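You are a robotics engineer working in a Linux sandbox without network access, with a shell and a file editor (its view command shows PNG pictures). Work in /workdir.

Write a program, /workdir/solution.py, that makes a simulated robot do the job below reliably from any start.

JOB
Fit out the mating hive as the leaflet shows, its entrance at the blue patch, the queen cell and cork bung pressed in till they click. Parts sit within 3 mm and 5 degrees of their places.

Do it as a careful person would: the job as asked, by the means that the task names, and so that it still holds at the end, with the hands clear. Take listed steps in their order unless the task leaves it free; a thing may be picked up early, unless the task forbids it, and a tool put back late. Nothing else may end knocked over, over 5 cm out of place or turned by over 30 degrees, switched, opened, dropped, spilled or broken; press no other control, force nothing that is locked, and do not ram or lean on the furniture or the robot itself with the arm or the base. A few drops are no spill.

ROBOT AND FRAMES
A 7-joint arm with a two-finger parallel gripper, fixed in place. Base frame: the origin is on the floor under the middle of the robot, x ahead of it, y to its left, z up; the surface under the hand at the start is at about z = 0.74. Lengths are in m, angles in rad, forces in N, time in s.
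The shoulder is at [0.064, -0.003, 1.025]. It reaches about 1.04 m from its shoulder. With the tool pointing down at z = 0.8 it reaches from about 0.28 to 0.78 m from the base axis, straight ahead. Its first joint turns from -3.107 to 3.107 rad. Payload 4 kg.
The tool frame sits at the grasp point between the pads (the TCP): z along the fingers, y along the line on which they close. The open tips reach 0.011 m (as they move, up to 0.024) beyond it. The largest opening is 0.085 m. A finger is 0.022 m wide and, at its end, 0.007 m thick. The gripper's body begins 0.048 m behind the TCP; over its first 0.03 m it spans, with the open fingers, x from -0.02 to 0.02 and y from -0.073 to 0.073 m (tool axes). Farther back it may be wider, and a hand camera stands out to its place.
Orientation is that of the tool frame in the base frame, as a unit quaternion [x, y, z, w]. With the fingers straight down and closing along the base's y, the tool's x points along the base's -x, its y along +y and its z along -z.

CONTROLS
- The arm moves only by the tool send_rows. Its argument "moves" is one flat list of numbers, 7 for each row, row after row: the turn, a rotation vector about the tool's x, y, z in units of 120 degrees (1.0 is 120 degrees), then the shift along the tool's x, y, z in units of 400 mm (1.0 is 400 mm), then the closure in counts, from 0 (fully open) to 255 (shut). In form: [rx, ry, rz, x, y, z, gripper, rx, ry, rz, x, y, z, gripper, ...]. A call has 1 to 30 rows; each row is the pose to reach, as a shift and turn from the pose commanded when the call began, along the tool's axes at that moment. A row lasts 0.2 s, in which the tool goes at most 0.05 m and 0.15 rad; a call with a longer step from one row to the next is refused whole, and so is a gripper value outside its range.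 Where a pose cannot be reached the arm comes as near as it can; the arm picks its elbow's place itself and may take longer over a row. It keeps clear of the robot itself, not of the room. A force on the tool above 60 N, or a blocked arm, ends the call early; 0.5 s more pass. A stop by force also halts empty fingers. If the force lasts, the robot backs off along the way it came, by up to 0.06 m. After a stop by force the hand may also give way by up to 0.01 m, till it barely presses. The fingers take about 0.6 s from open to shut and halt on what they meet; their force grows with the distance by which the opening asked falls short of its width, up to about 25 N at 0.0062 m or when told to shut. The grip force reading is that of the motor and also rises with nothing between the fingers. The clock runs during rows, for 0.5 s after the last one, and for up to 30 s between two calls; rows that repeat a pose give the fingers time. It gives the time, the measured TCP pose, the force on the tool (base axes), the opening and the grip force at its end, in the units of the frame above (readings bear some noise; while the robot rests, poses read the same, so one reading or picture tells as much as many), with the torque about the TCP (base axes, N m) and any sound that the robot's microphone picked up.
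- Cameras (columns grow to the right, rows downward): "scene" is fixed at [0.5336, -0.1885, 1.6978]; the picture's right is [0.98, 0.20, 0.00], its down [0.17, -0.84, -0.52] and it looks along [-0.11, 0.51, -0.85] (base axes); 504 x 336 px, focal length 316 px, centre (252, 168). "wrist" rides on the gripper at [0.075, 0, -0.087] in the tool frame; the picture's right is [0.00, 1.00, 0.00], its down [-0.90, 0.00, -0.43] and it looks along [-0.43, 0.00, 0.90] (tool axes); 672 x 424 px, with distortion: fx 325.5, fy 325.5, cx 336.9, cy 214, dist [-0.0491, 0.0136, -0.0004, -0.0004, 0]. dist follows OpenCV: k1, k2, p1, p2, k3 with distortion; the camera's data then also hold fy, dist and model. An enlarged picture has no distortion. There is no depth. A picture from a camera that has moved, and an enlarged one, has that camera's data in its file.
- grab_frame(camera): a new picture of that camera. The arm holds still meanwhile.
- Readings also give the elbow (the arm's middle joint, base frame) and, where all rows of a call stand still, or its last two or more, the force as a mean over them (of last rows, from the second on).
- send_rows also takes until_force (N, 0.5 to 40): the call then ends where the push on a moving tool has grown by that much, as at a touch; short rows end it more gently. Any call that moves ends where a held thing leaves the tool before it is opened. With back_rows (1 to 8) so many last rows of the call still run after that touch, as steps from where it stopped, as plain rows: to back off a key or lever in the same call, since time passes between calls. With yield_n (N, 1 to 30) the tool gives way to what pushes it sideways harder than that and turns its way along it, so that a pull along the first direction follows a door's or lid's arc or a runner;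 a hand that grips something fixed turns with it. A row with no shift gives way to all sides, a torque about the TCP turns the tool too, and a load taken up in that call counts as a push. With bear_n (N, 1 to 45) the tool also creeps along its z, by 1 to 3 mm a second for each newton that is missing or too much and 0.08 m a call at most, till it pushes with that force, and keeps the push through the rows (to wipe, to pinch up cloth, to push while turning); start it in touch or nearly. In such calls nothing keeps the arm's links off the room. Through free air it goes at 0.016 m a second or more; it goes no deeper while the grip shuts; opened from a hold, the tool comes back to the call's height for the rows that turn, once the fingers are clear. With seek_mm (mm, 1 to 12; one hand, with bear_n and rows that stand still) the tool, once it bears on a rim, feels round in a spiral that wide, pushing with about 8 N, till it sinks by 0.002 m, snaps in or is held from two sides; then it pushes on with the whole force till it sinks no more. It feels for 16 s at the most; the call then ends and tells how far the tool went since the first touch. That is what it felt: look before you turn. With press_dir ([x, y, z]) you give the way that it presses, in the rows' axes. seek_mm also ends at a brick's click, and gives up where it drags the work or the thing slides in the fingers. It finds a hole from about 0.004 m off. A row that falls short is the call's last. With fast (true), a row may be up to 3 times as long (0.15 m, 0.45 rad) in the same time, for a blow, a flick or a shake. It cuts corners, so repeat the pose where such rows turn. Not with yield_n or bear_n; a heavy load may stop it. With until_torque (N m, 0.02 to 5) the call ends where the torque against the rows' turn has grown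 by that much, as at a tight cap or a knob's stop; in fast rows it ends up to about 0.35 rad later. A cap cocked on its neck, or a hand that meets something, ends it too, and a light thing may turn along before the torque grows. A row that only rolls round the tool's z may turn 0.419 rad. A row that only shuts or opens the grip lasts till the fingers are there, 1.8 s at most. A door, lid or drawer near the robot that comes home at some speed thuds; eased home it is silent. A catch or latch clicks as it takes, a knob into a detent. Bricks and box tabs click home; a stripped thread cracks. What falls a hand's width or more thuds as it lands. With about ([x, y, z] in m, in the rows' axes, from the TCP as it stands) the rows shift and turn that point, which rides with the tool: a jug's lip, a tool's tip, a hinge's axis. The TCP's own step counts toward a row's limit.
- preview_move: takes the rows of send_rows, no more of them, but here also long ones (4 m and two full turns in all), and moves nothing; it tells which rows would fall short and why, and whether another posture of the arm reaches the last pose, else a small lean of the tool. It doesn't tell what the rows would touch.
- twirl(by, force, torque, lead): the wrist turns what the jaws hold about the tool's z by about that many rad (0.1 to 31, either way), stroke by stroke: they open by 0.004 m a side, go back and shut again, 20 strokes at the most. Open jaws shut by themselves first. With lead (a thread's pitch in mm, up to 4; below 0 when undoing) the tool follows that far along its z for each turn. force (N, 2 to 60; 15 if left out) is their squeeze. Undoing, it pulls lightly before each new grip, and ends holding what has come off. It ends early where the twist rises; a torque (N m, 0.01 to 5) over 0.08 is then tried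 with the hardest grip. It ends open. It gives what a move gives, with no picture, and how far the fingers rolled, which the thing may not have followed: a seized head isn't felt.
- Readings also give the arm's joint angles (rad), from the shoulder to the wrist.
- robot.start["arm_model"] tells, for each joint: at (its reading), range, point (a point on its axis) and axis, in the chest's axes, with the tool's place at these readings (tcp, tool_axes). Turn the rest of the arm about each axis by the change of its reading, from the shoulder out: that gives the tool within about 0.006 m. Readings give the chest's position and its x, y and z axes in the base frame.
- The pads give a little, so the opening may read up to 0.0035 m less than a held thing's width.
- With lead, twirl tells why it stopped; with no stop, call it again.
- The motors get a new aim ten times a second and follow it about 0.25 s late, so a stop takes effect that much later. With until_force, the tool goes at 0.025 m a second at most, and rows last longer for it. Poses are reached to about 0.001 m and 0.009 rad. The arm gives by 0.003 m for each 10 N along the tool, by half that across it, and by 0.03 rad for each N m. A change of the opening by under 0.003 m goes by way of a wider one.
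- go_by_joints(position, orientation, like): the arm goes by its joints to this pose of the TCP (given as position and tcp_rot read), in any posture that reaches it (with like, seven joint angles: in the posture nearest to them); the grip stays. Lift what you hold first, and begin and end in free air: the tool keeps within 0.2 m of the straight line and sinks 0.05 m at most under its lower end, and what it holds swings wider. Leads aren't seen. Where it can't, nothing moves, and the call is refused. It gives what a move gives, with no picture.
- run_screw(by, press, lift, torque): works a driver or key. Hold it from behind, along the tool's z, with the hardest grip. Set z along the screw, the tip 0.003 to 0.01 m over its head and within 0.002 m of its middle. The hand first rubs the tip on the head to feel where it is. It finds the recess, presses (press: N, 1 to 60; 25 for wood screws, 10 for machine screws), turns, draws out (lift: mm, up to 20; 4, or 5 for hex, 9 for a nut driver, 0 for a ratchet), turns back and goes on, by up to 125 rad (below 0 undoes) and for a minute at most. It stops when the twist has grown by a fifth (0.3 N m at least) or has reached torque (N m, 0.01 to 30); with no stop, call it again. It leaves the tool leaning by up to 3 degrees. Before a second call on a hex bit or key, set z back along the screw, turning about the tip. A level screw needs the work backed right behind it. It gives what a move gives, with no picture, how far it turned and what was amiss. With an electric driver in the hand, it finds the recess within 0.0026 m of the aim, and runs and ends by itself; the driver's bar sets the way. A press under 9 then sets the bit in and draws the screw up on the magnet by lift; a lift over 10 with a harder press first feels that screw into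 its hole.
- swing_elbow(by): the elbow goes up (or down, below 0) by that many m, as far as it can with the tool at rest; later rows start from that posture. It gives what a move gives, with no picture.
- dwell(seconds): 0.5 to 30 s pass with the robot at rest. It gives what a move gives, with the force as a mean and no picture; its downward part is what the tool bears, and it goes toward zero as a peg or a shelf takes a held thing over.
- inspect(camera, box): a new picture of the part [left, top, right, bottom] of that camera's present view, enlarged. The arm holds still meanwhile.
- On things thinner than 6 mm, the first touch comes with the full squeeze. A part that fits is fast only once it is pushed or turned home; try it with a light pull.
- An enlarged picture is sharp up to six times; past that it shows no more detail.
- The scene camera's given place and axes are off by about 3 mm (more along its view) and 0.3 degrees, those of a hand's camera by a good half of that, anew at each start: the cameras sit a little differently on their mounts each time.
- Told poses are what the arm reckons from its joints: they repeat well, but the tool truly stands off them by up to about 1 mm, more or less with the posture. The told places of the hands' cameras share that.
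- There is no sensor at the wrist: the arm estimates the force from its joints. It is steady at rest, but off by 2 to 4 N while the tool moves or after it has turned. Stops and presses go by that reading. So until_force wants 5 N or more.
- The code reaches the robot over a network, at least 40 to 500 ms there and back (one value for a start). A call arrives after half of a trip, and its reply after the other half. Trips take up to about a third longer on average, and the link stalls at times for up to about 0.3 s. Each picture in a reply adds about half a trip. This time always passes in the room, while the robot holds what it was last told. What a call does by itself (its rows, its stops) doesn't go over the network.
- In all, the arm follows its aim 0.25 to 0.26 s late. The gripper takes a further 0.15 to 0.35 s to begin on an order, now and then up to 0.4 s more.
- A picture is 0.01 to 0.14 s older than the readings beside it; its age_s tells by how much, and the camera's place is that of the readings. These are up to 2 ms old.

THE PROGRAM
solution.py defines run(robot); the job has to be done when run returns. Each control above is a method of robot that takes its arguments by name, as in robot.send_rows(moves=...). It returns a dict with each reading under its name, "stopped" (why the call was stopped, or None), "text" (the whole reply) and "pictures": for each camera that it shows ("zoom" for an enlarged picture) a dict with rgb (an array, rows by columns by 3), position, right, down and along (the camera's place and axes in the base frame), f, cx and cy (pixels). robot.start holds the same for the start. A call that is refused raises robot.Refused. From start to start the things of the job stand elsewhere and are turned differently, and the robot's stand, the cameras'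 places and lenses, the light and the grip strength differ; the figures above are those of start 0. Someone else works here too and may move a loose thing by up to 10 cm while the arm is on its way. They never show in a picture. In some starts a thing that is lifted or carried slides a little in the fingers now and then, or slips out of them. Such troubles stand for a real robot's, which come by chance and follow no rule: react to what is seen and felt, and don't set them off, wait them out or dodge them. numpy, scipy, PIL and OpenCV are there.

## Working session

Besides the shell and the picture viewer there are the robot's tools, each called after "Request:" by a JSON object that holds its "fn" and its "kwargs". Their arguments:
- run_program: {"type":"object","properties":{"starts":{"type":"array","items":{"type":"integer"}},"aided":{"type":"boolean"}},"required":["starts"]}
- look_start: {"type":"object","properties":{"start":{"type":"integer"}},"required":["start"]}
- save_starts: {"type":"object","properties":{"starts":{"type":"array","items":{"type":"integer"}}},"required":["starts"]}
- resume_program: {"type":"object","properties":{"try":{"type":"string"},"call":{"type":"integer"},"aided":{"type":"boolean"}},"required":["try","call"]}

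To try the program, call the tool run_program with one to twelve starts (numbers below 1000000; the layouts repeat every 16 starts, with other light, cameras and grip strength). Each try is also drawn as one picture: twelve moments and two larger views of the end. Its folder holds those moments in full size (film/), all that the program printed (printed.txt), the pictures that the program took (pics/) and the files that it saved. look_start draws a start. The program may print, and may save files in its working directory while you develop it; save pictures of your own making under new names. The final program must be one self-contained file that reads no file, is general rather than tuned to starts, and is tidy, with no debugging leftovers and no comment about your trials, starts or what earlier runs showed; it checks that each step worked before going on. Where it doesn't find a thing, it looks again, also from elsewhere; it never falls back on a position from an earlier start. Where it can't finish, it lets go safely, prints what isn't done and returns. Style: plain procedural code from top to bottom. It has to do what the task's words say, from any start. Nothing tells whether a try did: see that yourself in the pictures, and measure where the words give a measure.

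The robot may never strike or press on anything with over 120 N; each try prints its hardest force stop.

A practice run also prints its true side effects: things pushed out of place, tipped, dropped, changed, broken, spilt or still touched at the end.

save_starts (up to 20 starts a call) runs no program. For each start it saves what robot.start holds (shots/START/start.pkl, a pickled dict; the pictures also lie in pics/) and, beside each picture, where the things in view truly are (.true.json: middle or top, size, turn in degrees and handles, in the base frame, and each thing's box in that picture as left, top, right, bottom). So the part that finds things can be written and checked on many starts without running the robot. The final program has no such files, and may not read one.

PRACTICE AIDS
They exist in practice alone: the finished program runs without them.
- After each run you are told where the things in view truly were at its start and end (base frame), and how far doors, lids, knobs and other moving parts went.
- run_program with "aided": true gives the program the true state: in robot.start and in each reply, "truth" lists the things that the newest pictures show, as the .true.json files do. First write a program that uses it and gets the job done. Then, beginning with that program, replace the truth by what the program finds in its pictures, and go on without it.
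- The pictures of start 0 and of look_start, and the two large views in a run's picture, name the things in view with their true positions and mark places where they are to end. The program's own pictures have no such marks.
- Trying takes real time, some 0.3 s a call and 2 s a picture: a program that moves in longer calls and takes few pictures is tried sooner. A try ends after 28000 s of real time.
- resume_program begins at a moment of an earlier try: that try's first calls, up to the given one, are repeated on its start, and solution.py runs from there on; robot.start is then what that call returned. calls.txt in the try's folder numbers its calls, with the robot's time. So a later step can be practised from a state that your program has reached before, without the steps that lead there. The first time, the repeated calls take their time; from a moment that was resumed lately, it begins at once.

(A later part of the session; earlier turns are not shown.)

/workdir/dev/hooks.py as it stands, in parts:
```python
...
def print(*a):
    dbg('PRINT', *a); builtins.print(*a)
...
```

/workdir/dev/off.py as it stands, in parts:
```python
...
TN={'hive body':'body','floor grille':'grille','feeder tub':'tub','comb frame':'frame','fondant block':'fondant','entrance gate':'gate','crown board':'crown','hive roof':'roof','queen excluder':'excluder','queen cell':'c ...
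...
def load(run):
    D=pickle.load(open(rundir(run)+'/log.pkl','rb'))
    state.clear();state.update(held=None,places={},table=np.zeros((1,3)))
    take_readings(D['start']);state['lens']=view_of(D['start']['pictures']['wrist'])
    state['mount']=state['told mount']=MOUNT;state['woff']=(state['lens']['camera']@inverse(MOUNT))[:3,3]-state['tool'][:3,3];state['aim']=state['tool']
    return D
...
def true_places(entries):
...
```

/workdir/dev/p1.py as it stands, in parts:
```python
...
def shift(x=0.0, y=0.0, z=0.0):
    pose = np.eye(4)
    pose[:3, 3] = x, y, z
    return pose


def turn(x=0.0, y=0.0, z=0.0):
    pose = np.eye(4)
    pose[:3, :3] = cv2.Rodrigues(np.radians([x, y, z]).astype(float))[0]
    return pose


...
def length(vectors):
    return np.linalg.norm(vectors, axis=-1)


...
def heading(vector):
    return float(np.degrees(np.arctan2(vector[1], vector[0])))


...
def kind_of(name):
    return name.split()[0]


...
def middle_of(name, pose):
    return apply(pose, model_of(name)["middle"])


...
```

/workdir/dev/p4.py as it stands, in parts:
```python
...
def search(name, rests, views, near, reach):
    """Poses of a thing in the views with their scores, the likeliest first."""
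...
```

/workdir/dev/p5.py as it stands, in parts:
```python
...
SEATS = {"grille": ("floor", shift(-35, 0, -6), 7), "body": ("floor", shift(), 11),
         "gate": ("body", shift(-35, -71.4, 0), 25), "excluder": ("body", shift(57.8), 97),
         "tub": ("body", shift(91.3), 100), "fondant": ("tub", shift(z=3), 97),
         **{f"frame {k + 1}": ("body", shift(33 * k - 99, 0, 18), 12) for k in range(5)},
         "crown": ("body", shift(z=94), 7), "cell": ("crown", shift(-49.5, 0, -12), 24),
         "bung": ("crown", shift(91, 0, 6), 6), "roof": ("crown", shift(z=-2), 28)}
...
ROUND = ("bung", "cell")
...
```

Request:
{"fn": "run_program", "kwargs": {"starts": [13], "aided": true}}

```text
start 13: the program ran to its end; ended at 181 s after 36 calls; force stops 0; side effects: none; picture: runs/017_start13/film.png
truly, at the start (base frame, m): hive body middle [0.293, 0.667, 0.79], turned -61.0 degrees; floor grille middle [0.277, 0.323, 0.748], turned -46.0 degrees; feeder tub middle [0.478, 0.183, 0.786], turned -49.0 degrees; comb frame middle [0.651, 0.276, 0.788], turned -45.0 degrees; fondant block middle [0.416, 0.229, 0.78], turned 145.0 degrees; comb frame middle [0.679, 0.247, 0.788], turned -45.0 degrees; comb frame middle [0.707, 0.219, 0.788], turned -45.0 degrees; comb frame middle [0.735, 0.191, 0.788], turned -45.0 degrees; entrance gate middle [0.339, 0.262, 0.771], turned -45.0 degrees; comb frame middle [0.764, 0.162, 0.788], turned -45.0 degrees; crown board middle [0.616, 0.052, 0.753], turned -42.0 degrees; hive roof middle [0.152, 0.52, 0.769], turned -45.0 degrees; queen excluder middle [0.797, 0.129, 0.796], turned -45.0 degrees; queen cell middle [0.329, 0.392, 0.762], turned 45.0 degrees; cork bung middle [0.391, 0.3,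 0.75], turned -128.0 degrees
truly, at the end (base frame, m): hive body middle [0.293, 0.667, 0.79], turned -61.0 degrees; floor grille middle [0.277, 0.323, 0.748], turned -46.0 degrees; feeder tub middle [0.478, 0.183, 0.786], turned -49.0 degrees; comb frame middle [0.651, 0.276, 0.788], turned -45.0 degrees; fondant block middle [0.416, 0.229, 0.78], turned 145.0 degrees; comb frame middle [0.679, 0.247, 0.788], turned -45.0 degrees; comb frame middle [0.707, 0.219, 0.788], turned -45.0 degrees; comb frame middle [0.735, 0.191, 0.788], turned -45.0 degrees; entrance gate middle [0.339, 0.262, 0.771], turned -45.0 degrees; comb frame middle [0.764, 0.162, 0.788], turned -45.0 degrees; crown board middle [0.616, 0.052, 0.753], turned -42.0 degrees; hive roof middle [0.152, 0.52, 0.769], turned -45.0 degrees; queen excluder middle [0.797, 0.129, 0.796], turned -45.0 degrees; queen cell middle [0.329, 0.392, 0.762], turned 45.0 degrees; cork bung middle [0.391, 0.3, 0.75], turned -128.0 degrees
gj 0 [-20.  15.   0.  74.   0.  91.   0.] [-19.  14.   3.  74.  -1.  91.   1.] 9.9 None
gj 1 [ -34.   16.    0.   75.  161.  -93. -107.] [ -33.   16.    3.   75.  160.  -94. -105.] 21.0 None
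gj 0 [-20.  15.   0.  74.   0.  91.   0.] [-19.  14.   3.  74.  -1.  91.   1.] 36.4 None
gj 1 [ -31.   38.    0.   46.  160.  -99. -111.] [ -28.   37.    7.   47.  156. -100. -110.] 48.2 None
gj 0 [-20.  36.   0.  46.   0.  98.   0.] [-21.  36.  -1.  45.   1.  98.  -0.] 61.2 None
gj 1 [ -36.   13.    0.   93.  160.  -80. -106.] [-34.  12.   2.  93. 160. -81. -99.] 71.9 None
refused 0 it found no way there; nothing moved
0 45 True [ -50.   44.    0.  108. -103.   83.  -15.] [-55.  44.  -7. 108.  79. -79. -71.] y up -0.71
   back True [  -4.   27.   29.   67.  167.  -89. -170.]
90 45 True [ -50.   44.    0.  108. -103.   83.  165.] [-55.  44.  -7. 108.  78. -79.  19.] y up 0.71
   back True [  10.   33.   58.   67.  153.  -93. -159.]
-90 45 True [ -50.   44.    0.  108. -103.   83.  -15.] [ -35.   45.   22.  109.   70.  -97. -167.] y up -0.71
   back True [  11.   33.   60.   68.  152.  -93. -158.]
45 45 True [ -50.   44.    0.  108. -103.   83.   60.] [-37.  45.  19. 109.  71. -95. -31.] y up -0.0
   back True [   9.   32.   56.   68.  153.  -93. -159.]
-45 45 True [ -50.   44.    0.  108. -103.   83.  -15.] [ -42.   44.   13.  108.   73.  -91. -119.] y up -1.0
   back True [   6.   31.   49.   67.  158.  -91. -162.]
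135 45 True [ -50.   44.    0.  108. -103.   83.  165.] [-42.  44.  12. 108.  73. -91.  61.] y up 1.0
   back True [  11.   33.   60.   68.  151.  -93. -157.]
-135 45 False [ -50.   44.    0.  108. -103.   83.  -69.] [   9.   54.  106.   92.   90. -116. -175.] y up -0.0
   back True [  17.   47.   92.   68.  130. -106. -143.]
none 0 90
none 180 90
45 -45 True [ 10.  44.   0. 108. 103.  83.  15.] [  54.   86.   93.  110.  172.  -10. -167.] y up 1.0
   back True [  17.   46.   89.   67.  132. -105. -144.]
-45 -45 False [ 10.  44.   0. 108. 103.  83. -37.] [  40.  105.  139.  108.   94.  -64. -176.] y up 0.0
   back True [  17.   49.   96.   68.  127. -108. -140.]
```

```bash
cd /workdir && cat > tmp/stats.py <<'E'
import sys,re,glob,collections,numpy as np
np.set_printoptions(suppress=True,precision=1,linewidth=200)
S=collections.defaultdict(list);I=collections.defaultdict(list)
num=lambda s:[float(x) for x in re.findall(r'-?\d+\.\d*',s)]
for pat in sys.argv[1:]:
  for f in sorted(glob.glob('/workdir/runs/%s*/dev.txt'%pat)):
    cur=None;first=False
    for l in open(f):
        l=l.replace('np.float64','')
        m=re.search(r"PLAN (\w+)",l)
        if m: cur=m[1];first=True
        if ' inserted' in l and first:
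            first=False;v=num(' '.join(re.findall(r'\[([^\]]*)\]',l)[1:3]));I[cur].append(v)
        if 'felt round' in l: I[cur+'*'].append(1)
        if 'SEATED' in l:
            g=re.findall(r'\[([^\]]*)\]',l);v=num(' '.join(g[1:3]));s=max(num(g[3]))
            if s>0: S[cur].append(v+[s])
for k in S:
    a=np.array(S[k]);b=np.array(I[k])
    print('%-8s n%d felt%d stop'%(k,len(b),len(I[k+'*'])),np.median(b[:,:3],0),'seated med',np.median(a[:,:3],0),'max',abs(a[:,:6]).max(0),'score min %.2f med %.2f'%(a[:,6].min(),np.median(a[:,6])))
E
python3 tmp/stats.py 016; cat > tmp/final.py <<'E'
"""final.py RUNS: last true place of each part against its seat (hive frame)"""
exec(open('/workdir/dev/off.py').read())
for run in sys.argv[1:]:
    D=load(run);L=D['log'];first=true_places(L[:24])
    h=first['frame 3'].copy();h=h@turn(z=180*(h[:3,0]@D['places']['floor'][:3,0]<0))@shift(-275,0,22)
    P={'floor':h};out=run[4:]+': '
    for n,(b,p,_) in SEATS.items():
        P[n]=P[b]@p;m=middle_of(n,P[n]);c=None
        for e in L[::-1]:
            ts=[t for t in e['truth'] or [] if TN.get(t['name'])==kind_of(n)]
            if kind_of(n)=='frame': ts=[t for t in ts if length(np.array(t['centre'])*1000-m)<16]
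            if ts: c=ts[0];break
        if c is None: out+=' %s ?'%n;continue
        d=(np.array(c['centre'])*1000-m)@h[:3,:3];y=(c['yaw']-heading(h[:3,0])+90)%180-90
        if length(d)>1.8 or c['tilt']>2 or n not in ROUND and abs(y)>2: out+=' %s%s y%.0f t%d'%(n,d.round(1),y,c['tilt'])
    print(out)
E
python3 tmp/final.py 016_start{51,53,54,63} 014_start{32,34}
```

```text
grille   n8 felt0 stop [-0.1  0.3  0.1] seated med [ 0.2  0.2 -0.2] max [0.6 0.7 1.  0.2 0.4 0.2] score min 0.67 med 0.76
body     n8 felt1 stop [-0.1 -0.1  0.3] seated med [-0.2  0.5 -0.6] max [1.3 1.  0.8 0.3 0.4 0.4] score min 0.56 med 0.65
gate     n8 felt1 stop [ 0.3 -0.1 -0.9] seated med [0.7 0.3 0.6] max [1.4 1.8 1.  0.6 0.3 0.3] score min 0.69 med 0.72
excluder n7 felt6 stop [ 0.3 -0.2 -0.6] seated med [0.2 0.1 0.3] max [3.3 0.5 0.8 0.3 0.9 0.5] score min 0.22 med 0.59
tub      n5 felt0 stop [  0.1  -0.2 -21.3] seated med [-0.1 -0.3  0. ] max [1.3 1.  0.5 0.5 0.2 0.6] score min 0.66 med 0.75
fondant  n5 felt0 stop [  0.2   0.1 -26.2] seated med [0.1 0.4 0. ] max [0.5 1.  0.5 0.3 0.1 1.8] score min 0.53 med 0.59
frame    n21 felt10 stop [ 0.2  0.  -8.9] seated med [ 0.1 -0.3  1.3] max [3.8 9.9 3.6 1.5 2.  2.9] score min 0.36 med 0.92
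crown    n4 felt0 stop [-0.1 -0.1 -0.2] seated med [-0.3 -0.3  0.4] max [0.7 0.7 0.7 0.1 0.1 0.1] score min 0.87 med 0.91
cell     n4 felt0 stop [ 0.3  0.1 -0.6] seated med [ 0.2 -0.1  0.5] max [0.3 0.2 1.8 0.  0.1 0. ] score min 0.79 med 0.82
bung     n4 felt0 stop [ 0.5 -0.2 -1.2] seated med [-0.2  0.1  0.9] max [0.7 0.5 1.2 0.1 0.  0. ] score min 0.80 med 0.84
roof     n3 felt0 stop [-0.2  0.  -0.2] seated med [ 0.7  0.2 -0.2] max [1.1 0.8 0.3 0.3 0.4 0.2] score min 0.76 med 0.77
start51:  excluder[-1.3 -2.1  0. ] y0 t0 frame 2[-1.2 -1.4  0. ] y0 t0 crown[-0.1 -2.1  0. ] y0 t0 cell[-0.1 -2.1  0. ] y-46 t0 roof[-373.4 -152.  -122. ] y4 t0
start53:  excluder[-2.8  1.   0. ] y0 t0 tub[-2.3  2.   0. ] y0 t0 fondant[-2.3  2.   1. ] y0 t0 frame 1[-2. -1.  0.] y0 t0 frame 2[-2. -1.  0.] y0 t0 frame 3[-2. -1.  0.] y0 t0 frame 4[-2.  0.  0.] y0 t0 crown[-2. -1.  0.] y0 t0 cell[-1.5 -1.   0. ] y56 t0 bung[-2. -1.  0.] y37 t0 roof[-2. -1.  0.] y0 t0
start54:  gate[-1.8 -0.   0. ] y0 t0 excluder[-2.7  0.7  0. ] y0 t0 frame 2[-1.2 -1.4  0. ] y0 t0 frame 5[-1.2 -1.4  0. ] y0 t0 bung[-2.  -0.7  0. ] y14 t0
start63:  body[-1.5  1.5  0. ] y0 t0 excluder[-2.  0.  0.] y0 t0 frame 2[-1.2  1.4  0. ] y0 t0 frame 3[-2.4  2.1  0. ] y0 t0 frame 5[-2.   0.7  0. ] y0 t0 roof[-2.2  0.   0. ] y0 t0
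start32:  excluder[-1.3 -2.1  0. ] y0 t0 fondant[-0.1 -4.2  1. ] y1 t0 bung[-1.3 -1.4  0. ] y-75 t0
start34:  excluder[-1.8  1.   0. ] y0 t0
```

```bash
cd /workdir; wc -l dev/*.py; cat dev/mk.sh; cat dev/p1.py
```

```text
    18 dev/e1.py
    34 dev/e2.py
    36 dev/e3.py
    32 dev/e4.py
    33 dev/e5.py
    32 dev/e6.py
    39 dev/e7.py
    28 dev/e8.py
    45 dev/hooks.py
    45 dev/lib0.py
   105 dev/meas.py
    89 dev/off.py
   379 dev/p1.py
   182 dev/p2.py
   189 dev/p3.py
   270 dev/p4.py
   188 dev/p5.py
   260 dev/p6.py
  2004 total
#!/bin/bash
cd /workdir; cat dev/p[0-9].py "$@" dev/hooks.py > solution.py; python3 -c "import solution"
"""Fit out the mating hive as its leaflet shows.

Every part has a small model (solids and edges).  The models are searched for
and fitted in the hand camera's pictures: on the table before a part is picked
up, in the fingers before it is put in, and in the hive afterwards.

Lengths are in mm and angles in degrees.  A pose is a 4 x 4 matrix.  A part's
own frame lies in the middle of its foot.  The hive's frame lies on the floor
board under the middle of the body, x toward the feeder, -y toward the entrance.
"""
import cv2
import numpy as np
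from scipy.ndimage import gaussian_filter1d
from scipy.optimize import least_squares
from scipy.spatial import ConvexHull
from scipy.spatial.transform import Rotation

# What is known about the robot and the things while the program runs.
state = {}


# ---------------------------------------------------------------- poses

def shift(x=0.0, y=0.0, z=0.0):
    pose = np.eye(4)
    pose[:3, 3] = x, y, z
    return pose


def turn(x=0.0, y=0.0, z=0.0):
    pose = np.eye(4)
    pose[:3, :3] = cv2.Rodrigues(np.radians([x, y, z]).astype(float))[0]
    return pose


def inverse(pose):
    return np.linalg.inv(pose)


def apply(pose, points):
    return np.asarray(points, float) @ pose[:3, :3].T + pose[:3, 3]


def rotation_of(pose):
    return Rotation.from_matrix(pose[:3, :3]).as_rotvec(degrees=True)


def length(vectors):
    return np.linalg.norm(vectors, axis=-1)


def unit(vectors):
    return np.asarray(vectors, float) / (length(vectors)[..., None] + 1e-12)


def heading(vector):
    return float(np.degrees(np.arctan2(vector[1], vector[0])))


def angle_between(a, b):
    return float(np.degrees(np.arccos(np.clip(unit(a) @ unit(b), -1, 1))))


def wrap(angle):
    return (angle + 180.0) % 360.0 - 180.0


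def sin(angle):
    return np.sin(np.radians(angle))


def cos(angle):
    return np.cos(np.radians(angle))


def blend(a, b, share):
    pose = a @ turn(*(rotation_of(inverse(a) @ b) * share))
    pose[:3, 3] += (b[:3, 3] - a[:3, 3]) * share
    return pose


UP = np.array([0.0, 0.0, 1.0])
DOWN = turn(x=180)
TABLE = 740.0
FLOOR_HEIGHT = 30.0
SHEET = shift(0, -26.8, 134) @ turn(x=62)  # the printed face in the leaflet's frame


# ---------------------------------------------------------------- shapes

def rectangle(x0, x1, y0, y1, z):
    return np.array([(x0, y0, z), (x1, y0, z), (x1, y1, z), (x0, y1, z)], float)


def centred(half_x, half_y, z, x=0.0, y=0.0):
    return rectangle(x - half_x, x + half_x, y - half_y, y + half_y, z)


def circle(radius, z, x=0.0, count=32):
    angles = np.linspace(0, 360, count, endpoint=False)
    return np.stack([x + radius * cos(angles), radius * sin(angles), np.full(count, z)], 1)


def outline(*rings):
    return [(a, b) for ring in rings for a, b in zip(ring, np.roll(ring, -1, 0))]


def cage(low, high):
    return outline(low, high) + list(zip(low, high))


def solid(*rings):
    """A convex solid: its corners and the planes of its faces."""
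    corners = np.concatenate(rings)
    planes = np.unique(ConvexHull(corners).equations.round(5), axis=0)
    return {"corners": corners, "planes": planes}


def depth_in(piece, points):
    """How deep the points lie in a solid; below 0 outside it."""
    return -(points @ piece["planes"][:, :3].T + piece["planes"][:, 3]).max(1)


def box(x0, x1, y0, y1, z0, z1):
    return solid(rectangle(x0, x1, y0, y1, z0), rectangle(x0, x1, y0, y1, z1))


def drum(radius, z0, z1):
    return solid(circle(radius, z0, count=16), circle(radius, z1, count=16))


def dotted(edges, spacing):
    """Points along edges, with the edges' directions."""
    points, ways = [np.zeros((0, 3))], [np.zeros((0, 3))]
    for a, b in np.array(edges, float).reshape(-1, 2, 3):
        count = max(1, int(length(b - a) / spacing))
        points.append(a + (b - a) * (np.arange(count)[:, None] + 0.5) / count)
        ways.append(np.tile(unit(b - a), (count, 1)))
    return np.concatenate(points), np.concatenate(ways)


def model(solids, edges=(), spacing=2.5, barrels=(), details=()):
    """Barrels (radius, z0, z1) are round sides, whose outline depends on the eye.  Details show only from near."""
    corners = np.concatenate([piece["corners"] for piece in solids])
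    low, high = corners.min(0), corners.max(0)
    filling = np.random.default_rng(0).uniform(low, high, (1500, 3))
    inside = np.any([depth_in(piece, filling) > 0 for piece in solids], 0)
    return {"solids": solids, "dots": dotted(edges, spacing), "near dots": dotted([*edges, *details], spacing),
            "spacing": spacing, "barrels": barrels, "corners": corners, "low": low, "high": high,
            "middle": (low + high) / 2, "size": length(high - low), "filling": filling[inside][:200]}


def floor_model():
    cleats = [box(x - 4, x + 4, -40, 40, 0, 10) for x in (-135, 135)]
    cleats += [box(x - 18, x + 18, y - 4, y + 4, 0, 10) for x in (-102, 102) for y in (-73, 73)]
    edges = outline(rectangle(-141, 141, -113, 79, 0), rectangle(-75, 5, -111, -86, 0), centred(51.1, 36.1, 0, x=-35))
    board = [box(-141, 141, -113, 79, -30, -6), box(-141, -86, -113, 79, -9, 0), box(16, 141, -113, 79, -9, 0),
             box(-141, 141, -113, -36, -9, 0), box(-141, 141, 36, 79, -9, 0)]
    return model(board + cleats, edges)


def grille_model():
    slots = [centred(1.87, 4.2, 4.4, x=5.92 * (i - 7.5), y=10.1 * (j - 2.5)) for i in range(16) for j in range(6)]
    return model([box(-50, 50, -35, 35, 0, 4), box(-20, 20, -4, 4, 3, 17)],
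                 outline(centred(50, 35, 4)) + outline(centred(18, 4, 16))[::2], details=outline(*slots[::5]))


def body_model():
    solids = [box(-130, -119, -68, 68, 0, 100), box(119, 130, -68, 68, 0, 100)]
    edges = cage(centred(130, 68, 0), centred(130, 68, 100)) + outline(centred(119, 62, 100))
    spacers = [(x - 6.8, x + 6.8) for x in (-82.5, -49.5, -16.5, 16.5)] + [(-119, -108.7), (42.7, 54.5), (61, 119)]
    for side in (-1, 1):
        solids += [box(-130, 130, 62 * side, 68 * side, 0, 100), box(-130, 130, 56 * side, 68 * side, 0, 88)]
        edges += [((-119, 56 * side, z), (119, 56 * side, z)) for z in (0, 88)]
        for x0, x1 in spacers:
            solids.append(box(x0, x1, 56 * side, 63 * side, 87, 97))
            edges += outline(rectangle(x0, x1, 56 * side, 62 * side, 96.5))[0:2]
            edges += [((x0, 56 * side, 96.5), (x0, 62 * side, 96.5))]
            edges += [((x, 56 * side, 88), (x, 56 * side, 96.5)) for x in (x0, x1)]
        for x0 in (51, 60.5):
            solids.append(box(x0, x0 + 4, 51 * side, 57 * side, 0, 86))
            edges += [((x, 51 * side, 0), (x, 51 * side, 83)) for x in (x0, x0 + 4)]
        solids.append(box(-35 + 22.7 * side, -35 + 28 * side, -78, -67, 0, 25))
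        solids.append(box(-35 + 17 * side, -35 + 28 * side, -78, -75, 0, 25))
        edges += outline(rectangle(-35 + 17 * side, -35 + 28 * side, -78, -75, 25))
        edges += [((119 * side, -56, 0), (119 * side, 56, 0))]
    return model(solids, edges, spacing=2.8)


def slab_model(half_x, half_y, height, bevel, spacing):
    """An upright block with bevels round its top and its foot."""
    foot, top = centred(half_x - bevel, half_y - bevel, 0), centred(half_x - bevel, half_y - bevel, height)
    low, high = centred(half_x, half_y, bevel), centred(half_x, half_y, height - bevel)
    return model([solid(foot, low, high, top)], cage(low, high), spacing, details=outline(top))


def tub_model():
    solids = [box(-25, 25, -53, 53, 0, 3)]
    for side in (-1, 1):
        solids += [box(22 * side, 25 * side, -53, 53, 0, 92), box(-25, 25, 50 * side, 53 * side, 0, 92)]
    return model(solids, cage(centred(25, 53, 0), centred(25, 53, 92)) + cage(centred(22, 50, 3), centred(22, 50, 92)))


def frame_model():
    edges = outline(centred(9, 61, 79.5)) + outline(centred(9, 57, 70))[1::2] + cage(centred(6, 50, 0), centred(6, 50, 70))
    edges += [((x, y, 6), (x, y, 70)) for x in (-6, 6) for y in (-42, 42)]
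    return model([box(-9, 9, -61, 61, 70, 80), box(-6, 6, -50, 50, 0, 72)], edges, spacing=2.0)


def crown_model():
    edges = outline(centred(135, 73, 12), centred(10, 30, 26, x=10), circle(7.35, 12, x=-49.5), circle(13.2, 12, x=91))
    return model([box(-135, 135, -73, 73, 0, 12), box(0, 20, -30, 30, 10, 26)], edges)


def roof_model():
    edges = cage(centred(143, 81, 0), centred(143, 81, 42)) + outline(centred(60, 10, 58))
    return model([box(-143, 143, -81, 81, 0, 42), box(-60, 60, -10, 10, 40, 58)], edges)


def bung_model():
    return model([drum(17, 6, 19), drum(16, 8, 20), drum(12.5, 0, 8)],
                 outline(circle(17, 19), circle(17, 6), circle(11.5, 0)),
                 spacing=1.5, barrels=[(17, 6, 19)], details=outline(circle(16, 20)))


def cell_model():
    edges = outline(circle(12, 37), circle(12, 24), circle(7, 18, count=16),
                    circle(5, 16, count=16), circle(3, 0, count=12))
    return model([drum(12, 24, 37), drum(11, 26, 38), drum(7, 18, 28), drum(5, 5, 20), drum(3, 0, 7)], edges,
                 spacing=1.1, barrels=[(12, 24, 37), (7, 18, 24), (5, 5, 16)], details=outline(circle(11, 38)))


def leaflet_model():
    return model([solid(centred(210, 96.5, 0), apply(SHEET, centred(210, 148.5, 0)))],
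                 outline(apply(SHEET, centred(210, 148.5, 0))), spacing=8)


def block_model():
    """The block that is meant to hold the queen cell."""
    return model([box(-16, 16, -16, 16, 0, 27)], outline(centred(16, 16, 27), centred(7.5, 7.5, 27)), spacing=2.0)


def pads_model():
    """The pads of the wide open fingers, in the tool's frame."""
    edges = []
    for side in (-1, 1):
        edges += [((x, y * side, -26), (x, y * side, 6)) for x, y in ((11, 44.19), (11, 49.31), (-11, 42.64))]
        edges += [((-x, 42.64 * side, z), (x, 42.64 * side, z)) for x, z in ((6, 11), (10, -26.5))]
        edges += [((11, 44.5 * side, -26.5), (11, 49 * side, -26.5))]
    return model([box(-11, 11, 42.64 * side, 49.31 * side, -26.5, 11) for side in (-1, 1)], edges, spacing=1.0)


MODELS = {"floor": floor_model(), "grille": grille_model(), "body": body_model(),
          "gate": slab_model(22, 3, 52, 1, 1.0), "excluder": slab_model(2, 54.5, 96, 0.7, 2.0),
          "tub": tub_model(), "fondant": slab_model(18, 45, 80, 2.7, 2.0), "frame": frame_model(),
          "crown": crown_model(), "bung": bung_model(), "cell": cell_model(), "roof": roof_model(),
          "leaflet": leaflet_model(), "block": block_model(), "pads": pads_model(),
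          "rack": model([box(-25, 25, -68, 68, -8, 0), box(-11, 11, -58, 58, -2, 20)]),
          "stand": model([box(-27, 27, -8, 8, -5, 19)]),
          "robot": model([drum(62, 0, 400), box(-200, 130, -160, 160, -50, 10)])}


# How the frames and the excluder stand in their rack.
RACK = {**{f"frame {k + 1}": shift(40 * k - 80) for k in range(5)}, "excluder": shift(124.7) @ turn(y=3)}
MODELS["combs"] = model([solid(apply(pose, piece["corners"])) for name, pose in RACK.items()
                         for piece in MODELS[name.split()[0]]["solids"]],
                        outline(*(centred(9, 61, 80, x=40 * k - 80) for k in range(5)), centred(2, 54.5, 96, x=129.7)))

# Ranges of hue, saturation and brightness.
COLOURS = {"floor": ((16, 33), (0.36, 0.8), (0.2, 1)), "grille": ((0, 360), (0, 0.4), (0, 0.36)),
           "body": ((29, 56), (0.42, 1), (0.15, 1)), "gate": ((200, 240), (0.28, 1), (0.15, 1)),
           "excluder": ((10, 34), (0.42, 1), (0.15, 1)), "tub": ((0, 360), (0, 0.27), (0.33, 1)),
           "fondant": ((-50, 34), (0, 0.47), (0.45, 1)), "frame": ((27, 54), (0.17, 0.9), (0.2, 1)),
           "crown": ((27, 53), (0.17, 0.66), (0.25, 1)), "bung": ((24, 43), (0.3, 0.73), (0.22, 1)),
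           "cell": ((75, 155), (0.33, 1), (0.08, 1)), "roof": ((72, 158), (0.18, 0.6), (0.15, 1)),
           "combs": ((20, 54), (0.17, 0.9), (0.2, 1)), "block": ((12, 34), (0.4, 1), (0.08, 1))}


def kind_of(name):
    return name.split()[0]


def model_of(name):
    return MODELS[kind_of(name)]


def corners_of(name, pose):
    return apply(pose, model_of(name)["corners"])


def middle_of(name, pose):
    return apply(pose, model_of(name)["middle"])


def resting(name, attitude, height):
    """The pose in which a thing with that attitude rests at a height, with its middle over the origin."""
    x, y, _ = middle_of(name, attitude)
    return shift(-x, -y, height - corners_of(name, attitude)[:, 2].min()) @ attitude


def tip_reach(opening):
    """How far the finger tips stand beyond the TCP."""
    return -32.6 + np.sqrt(57.15 ** 2 - (opening / 2 - 4.9) ** 2)


def hand_model(opening):
    """The gripper with camera and wrist in the tool's frame; 'skin' are points on it."""
    opening = int(round(opening))
    hands = state.setdefault("hands", {})
    if opening not in hands:
        pad, tip = opening / 2, tip_reach(opening)
        swing = 33 - np.degrees(np.arcsin((pad - 5.2) / 57.3))
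        knuckle, knuckle_z = 30.6 + 31.8 * cos(swing), -83.5 + 31.8 * sin(swing)
        pieces = [(circle(30, -62, count=12) * (0.7, 1.3, 1), circle(40, -85, count=12), 12),
                  (centred(20, 20, -48), centred(20, 38, -70), 10),
                  (circle(40, -85, count=12), circle(48, -150, count=12), 20),
                  (circle(48, -150, count=12), circle(55, -350, count=12), 30),
                  (rectangle(58, 94, -22, 22, -78), rectangle(58, 106, -22, 22, -120), 12),
                  (rectangle(40, 76, -47, 47, -125), rectangle(40, 76, -47, 47, -170), 20),
                  (rectangle(-60, -35, -25, 25, -87), rectangle(-60, -35, -25, 25, -135), 14)]
        for side in (-1, 1):
            for half, (a0, a1, za), (b0, b1, zb), spacing in (
                    (11, (pad, pad + 7, tip), (pad, pad + 7, tip - 38), 3),
                    (7, (pad + 6, pad + 11.5, tip - 6), (pad + 6, pad + 14, tip - 11), 3),
                    (7, (pad + 6, pad + 14, tip - 11), (pad + 6, pad + 15, tip - 38), 5),
                    (14, (pad + 2, pad + 16, tip - 36), (pad + 2, pad + 33, tip - 56), 7),
                    (19.5, (pad + 2, pad + 14, tip - 39), (7, 19, -77), 7),
                    (14, (pad + 18, pad + 32, tip - 50), (knuckle - 7, knuckle + 6.5, knuckle_z + 2), 7),
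                    (14, (35, knuckle + 6.5, knuckle_z + 2), (35, knuckle + 5, knuckle_z - 7), 9)):
                pieces.append((rectangle(-half, half, a0 * side, a1 * side, za),
                               rectangle(-half, half, b0 * side, b1 * side, zb), spacing))
        hands[opening] = model([solid(a, b) for a, b, _ in pieces])
        hands[opening]["fingers"] = model(hands[opening]["solids"][7:])
        hands[opening]["skin"] = np.concatenate(
            [hands[opening]["corners"]] + [dotted(cage(a, b), spacing)[0] for a, b, spacing in pieces])
    return hands[opening]


def skin_of(name):
    """Points on the box round a part."""
    (x0, y0, z0), (x1, y1, z1) = model_of(name)["low"], model_of(name)["high"]
    low, high = rectangle(x0, x1, y0, y1, z0), rectangle(x0, x1, y0, y1, z1)
    ribs = [((x, y0, z0), (x, y1, z0)) for x in np.arange(x0, x1, 25)]
    return np.concatenate([low, high, dotted(cage(low, high) + ribs, 10)[0]])


def clearance(points, skip=(), enough=25.0):
    """The least distance from the points to the known things, up to enough."""
    least = enough
    for name, pose in state["places"].items():
        if name in skip:
            continue
        shape = model_of(name)
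        local = apply(inverse(pose), points)
        local = local[((local > shape["low"] - least) & (local < shape["high"] + least)).all(1)]
        for piece in shape["solids"] if len(local) else ():
            least = min(least, -depth_in(piece, local).max())
    return least


def hidden(eye, points, screens):
    """Which points lie behind one of the screens, given as (model, pose, growth)."""
    behind = np.zeros(len(points), bool)
    for shape, pose, growth in screens:
        back = inverse(pose)
        local, origin = apply(back, points), apply(back, eye)
        ways = origin - local + 1e-9
        near, far = (shape["low"] - 2 - local) / ways, (shape["high"] + 2 - local) / ways
        chosen = np.flatnonzero(np.maximum(np.minimum(near, far).max(1), 0) < np.maximum(near, far).min(1))
        for piece in shape["solids"] if len(chosen) else ():
            normals, offsets = piece["planes"][:, :3], piece["planes"][:, 3] - growth
            rate = ways[chosen] @ normals.T + 1e-12
            crossing = -(local[chosen] @ normals.T + offsets) / rate
            enters = np.where(rate < 0, crossing, 0).max(1).clip(0)
            leaves = np.where(rate > 0, crossing, 1).min(1).clip(None, 1)
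            behind[chosen[enters < leaves]] = True
    return behind
```

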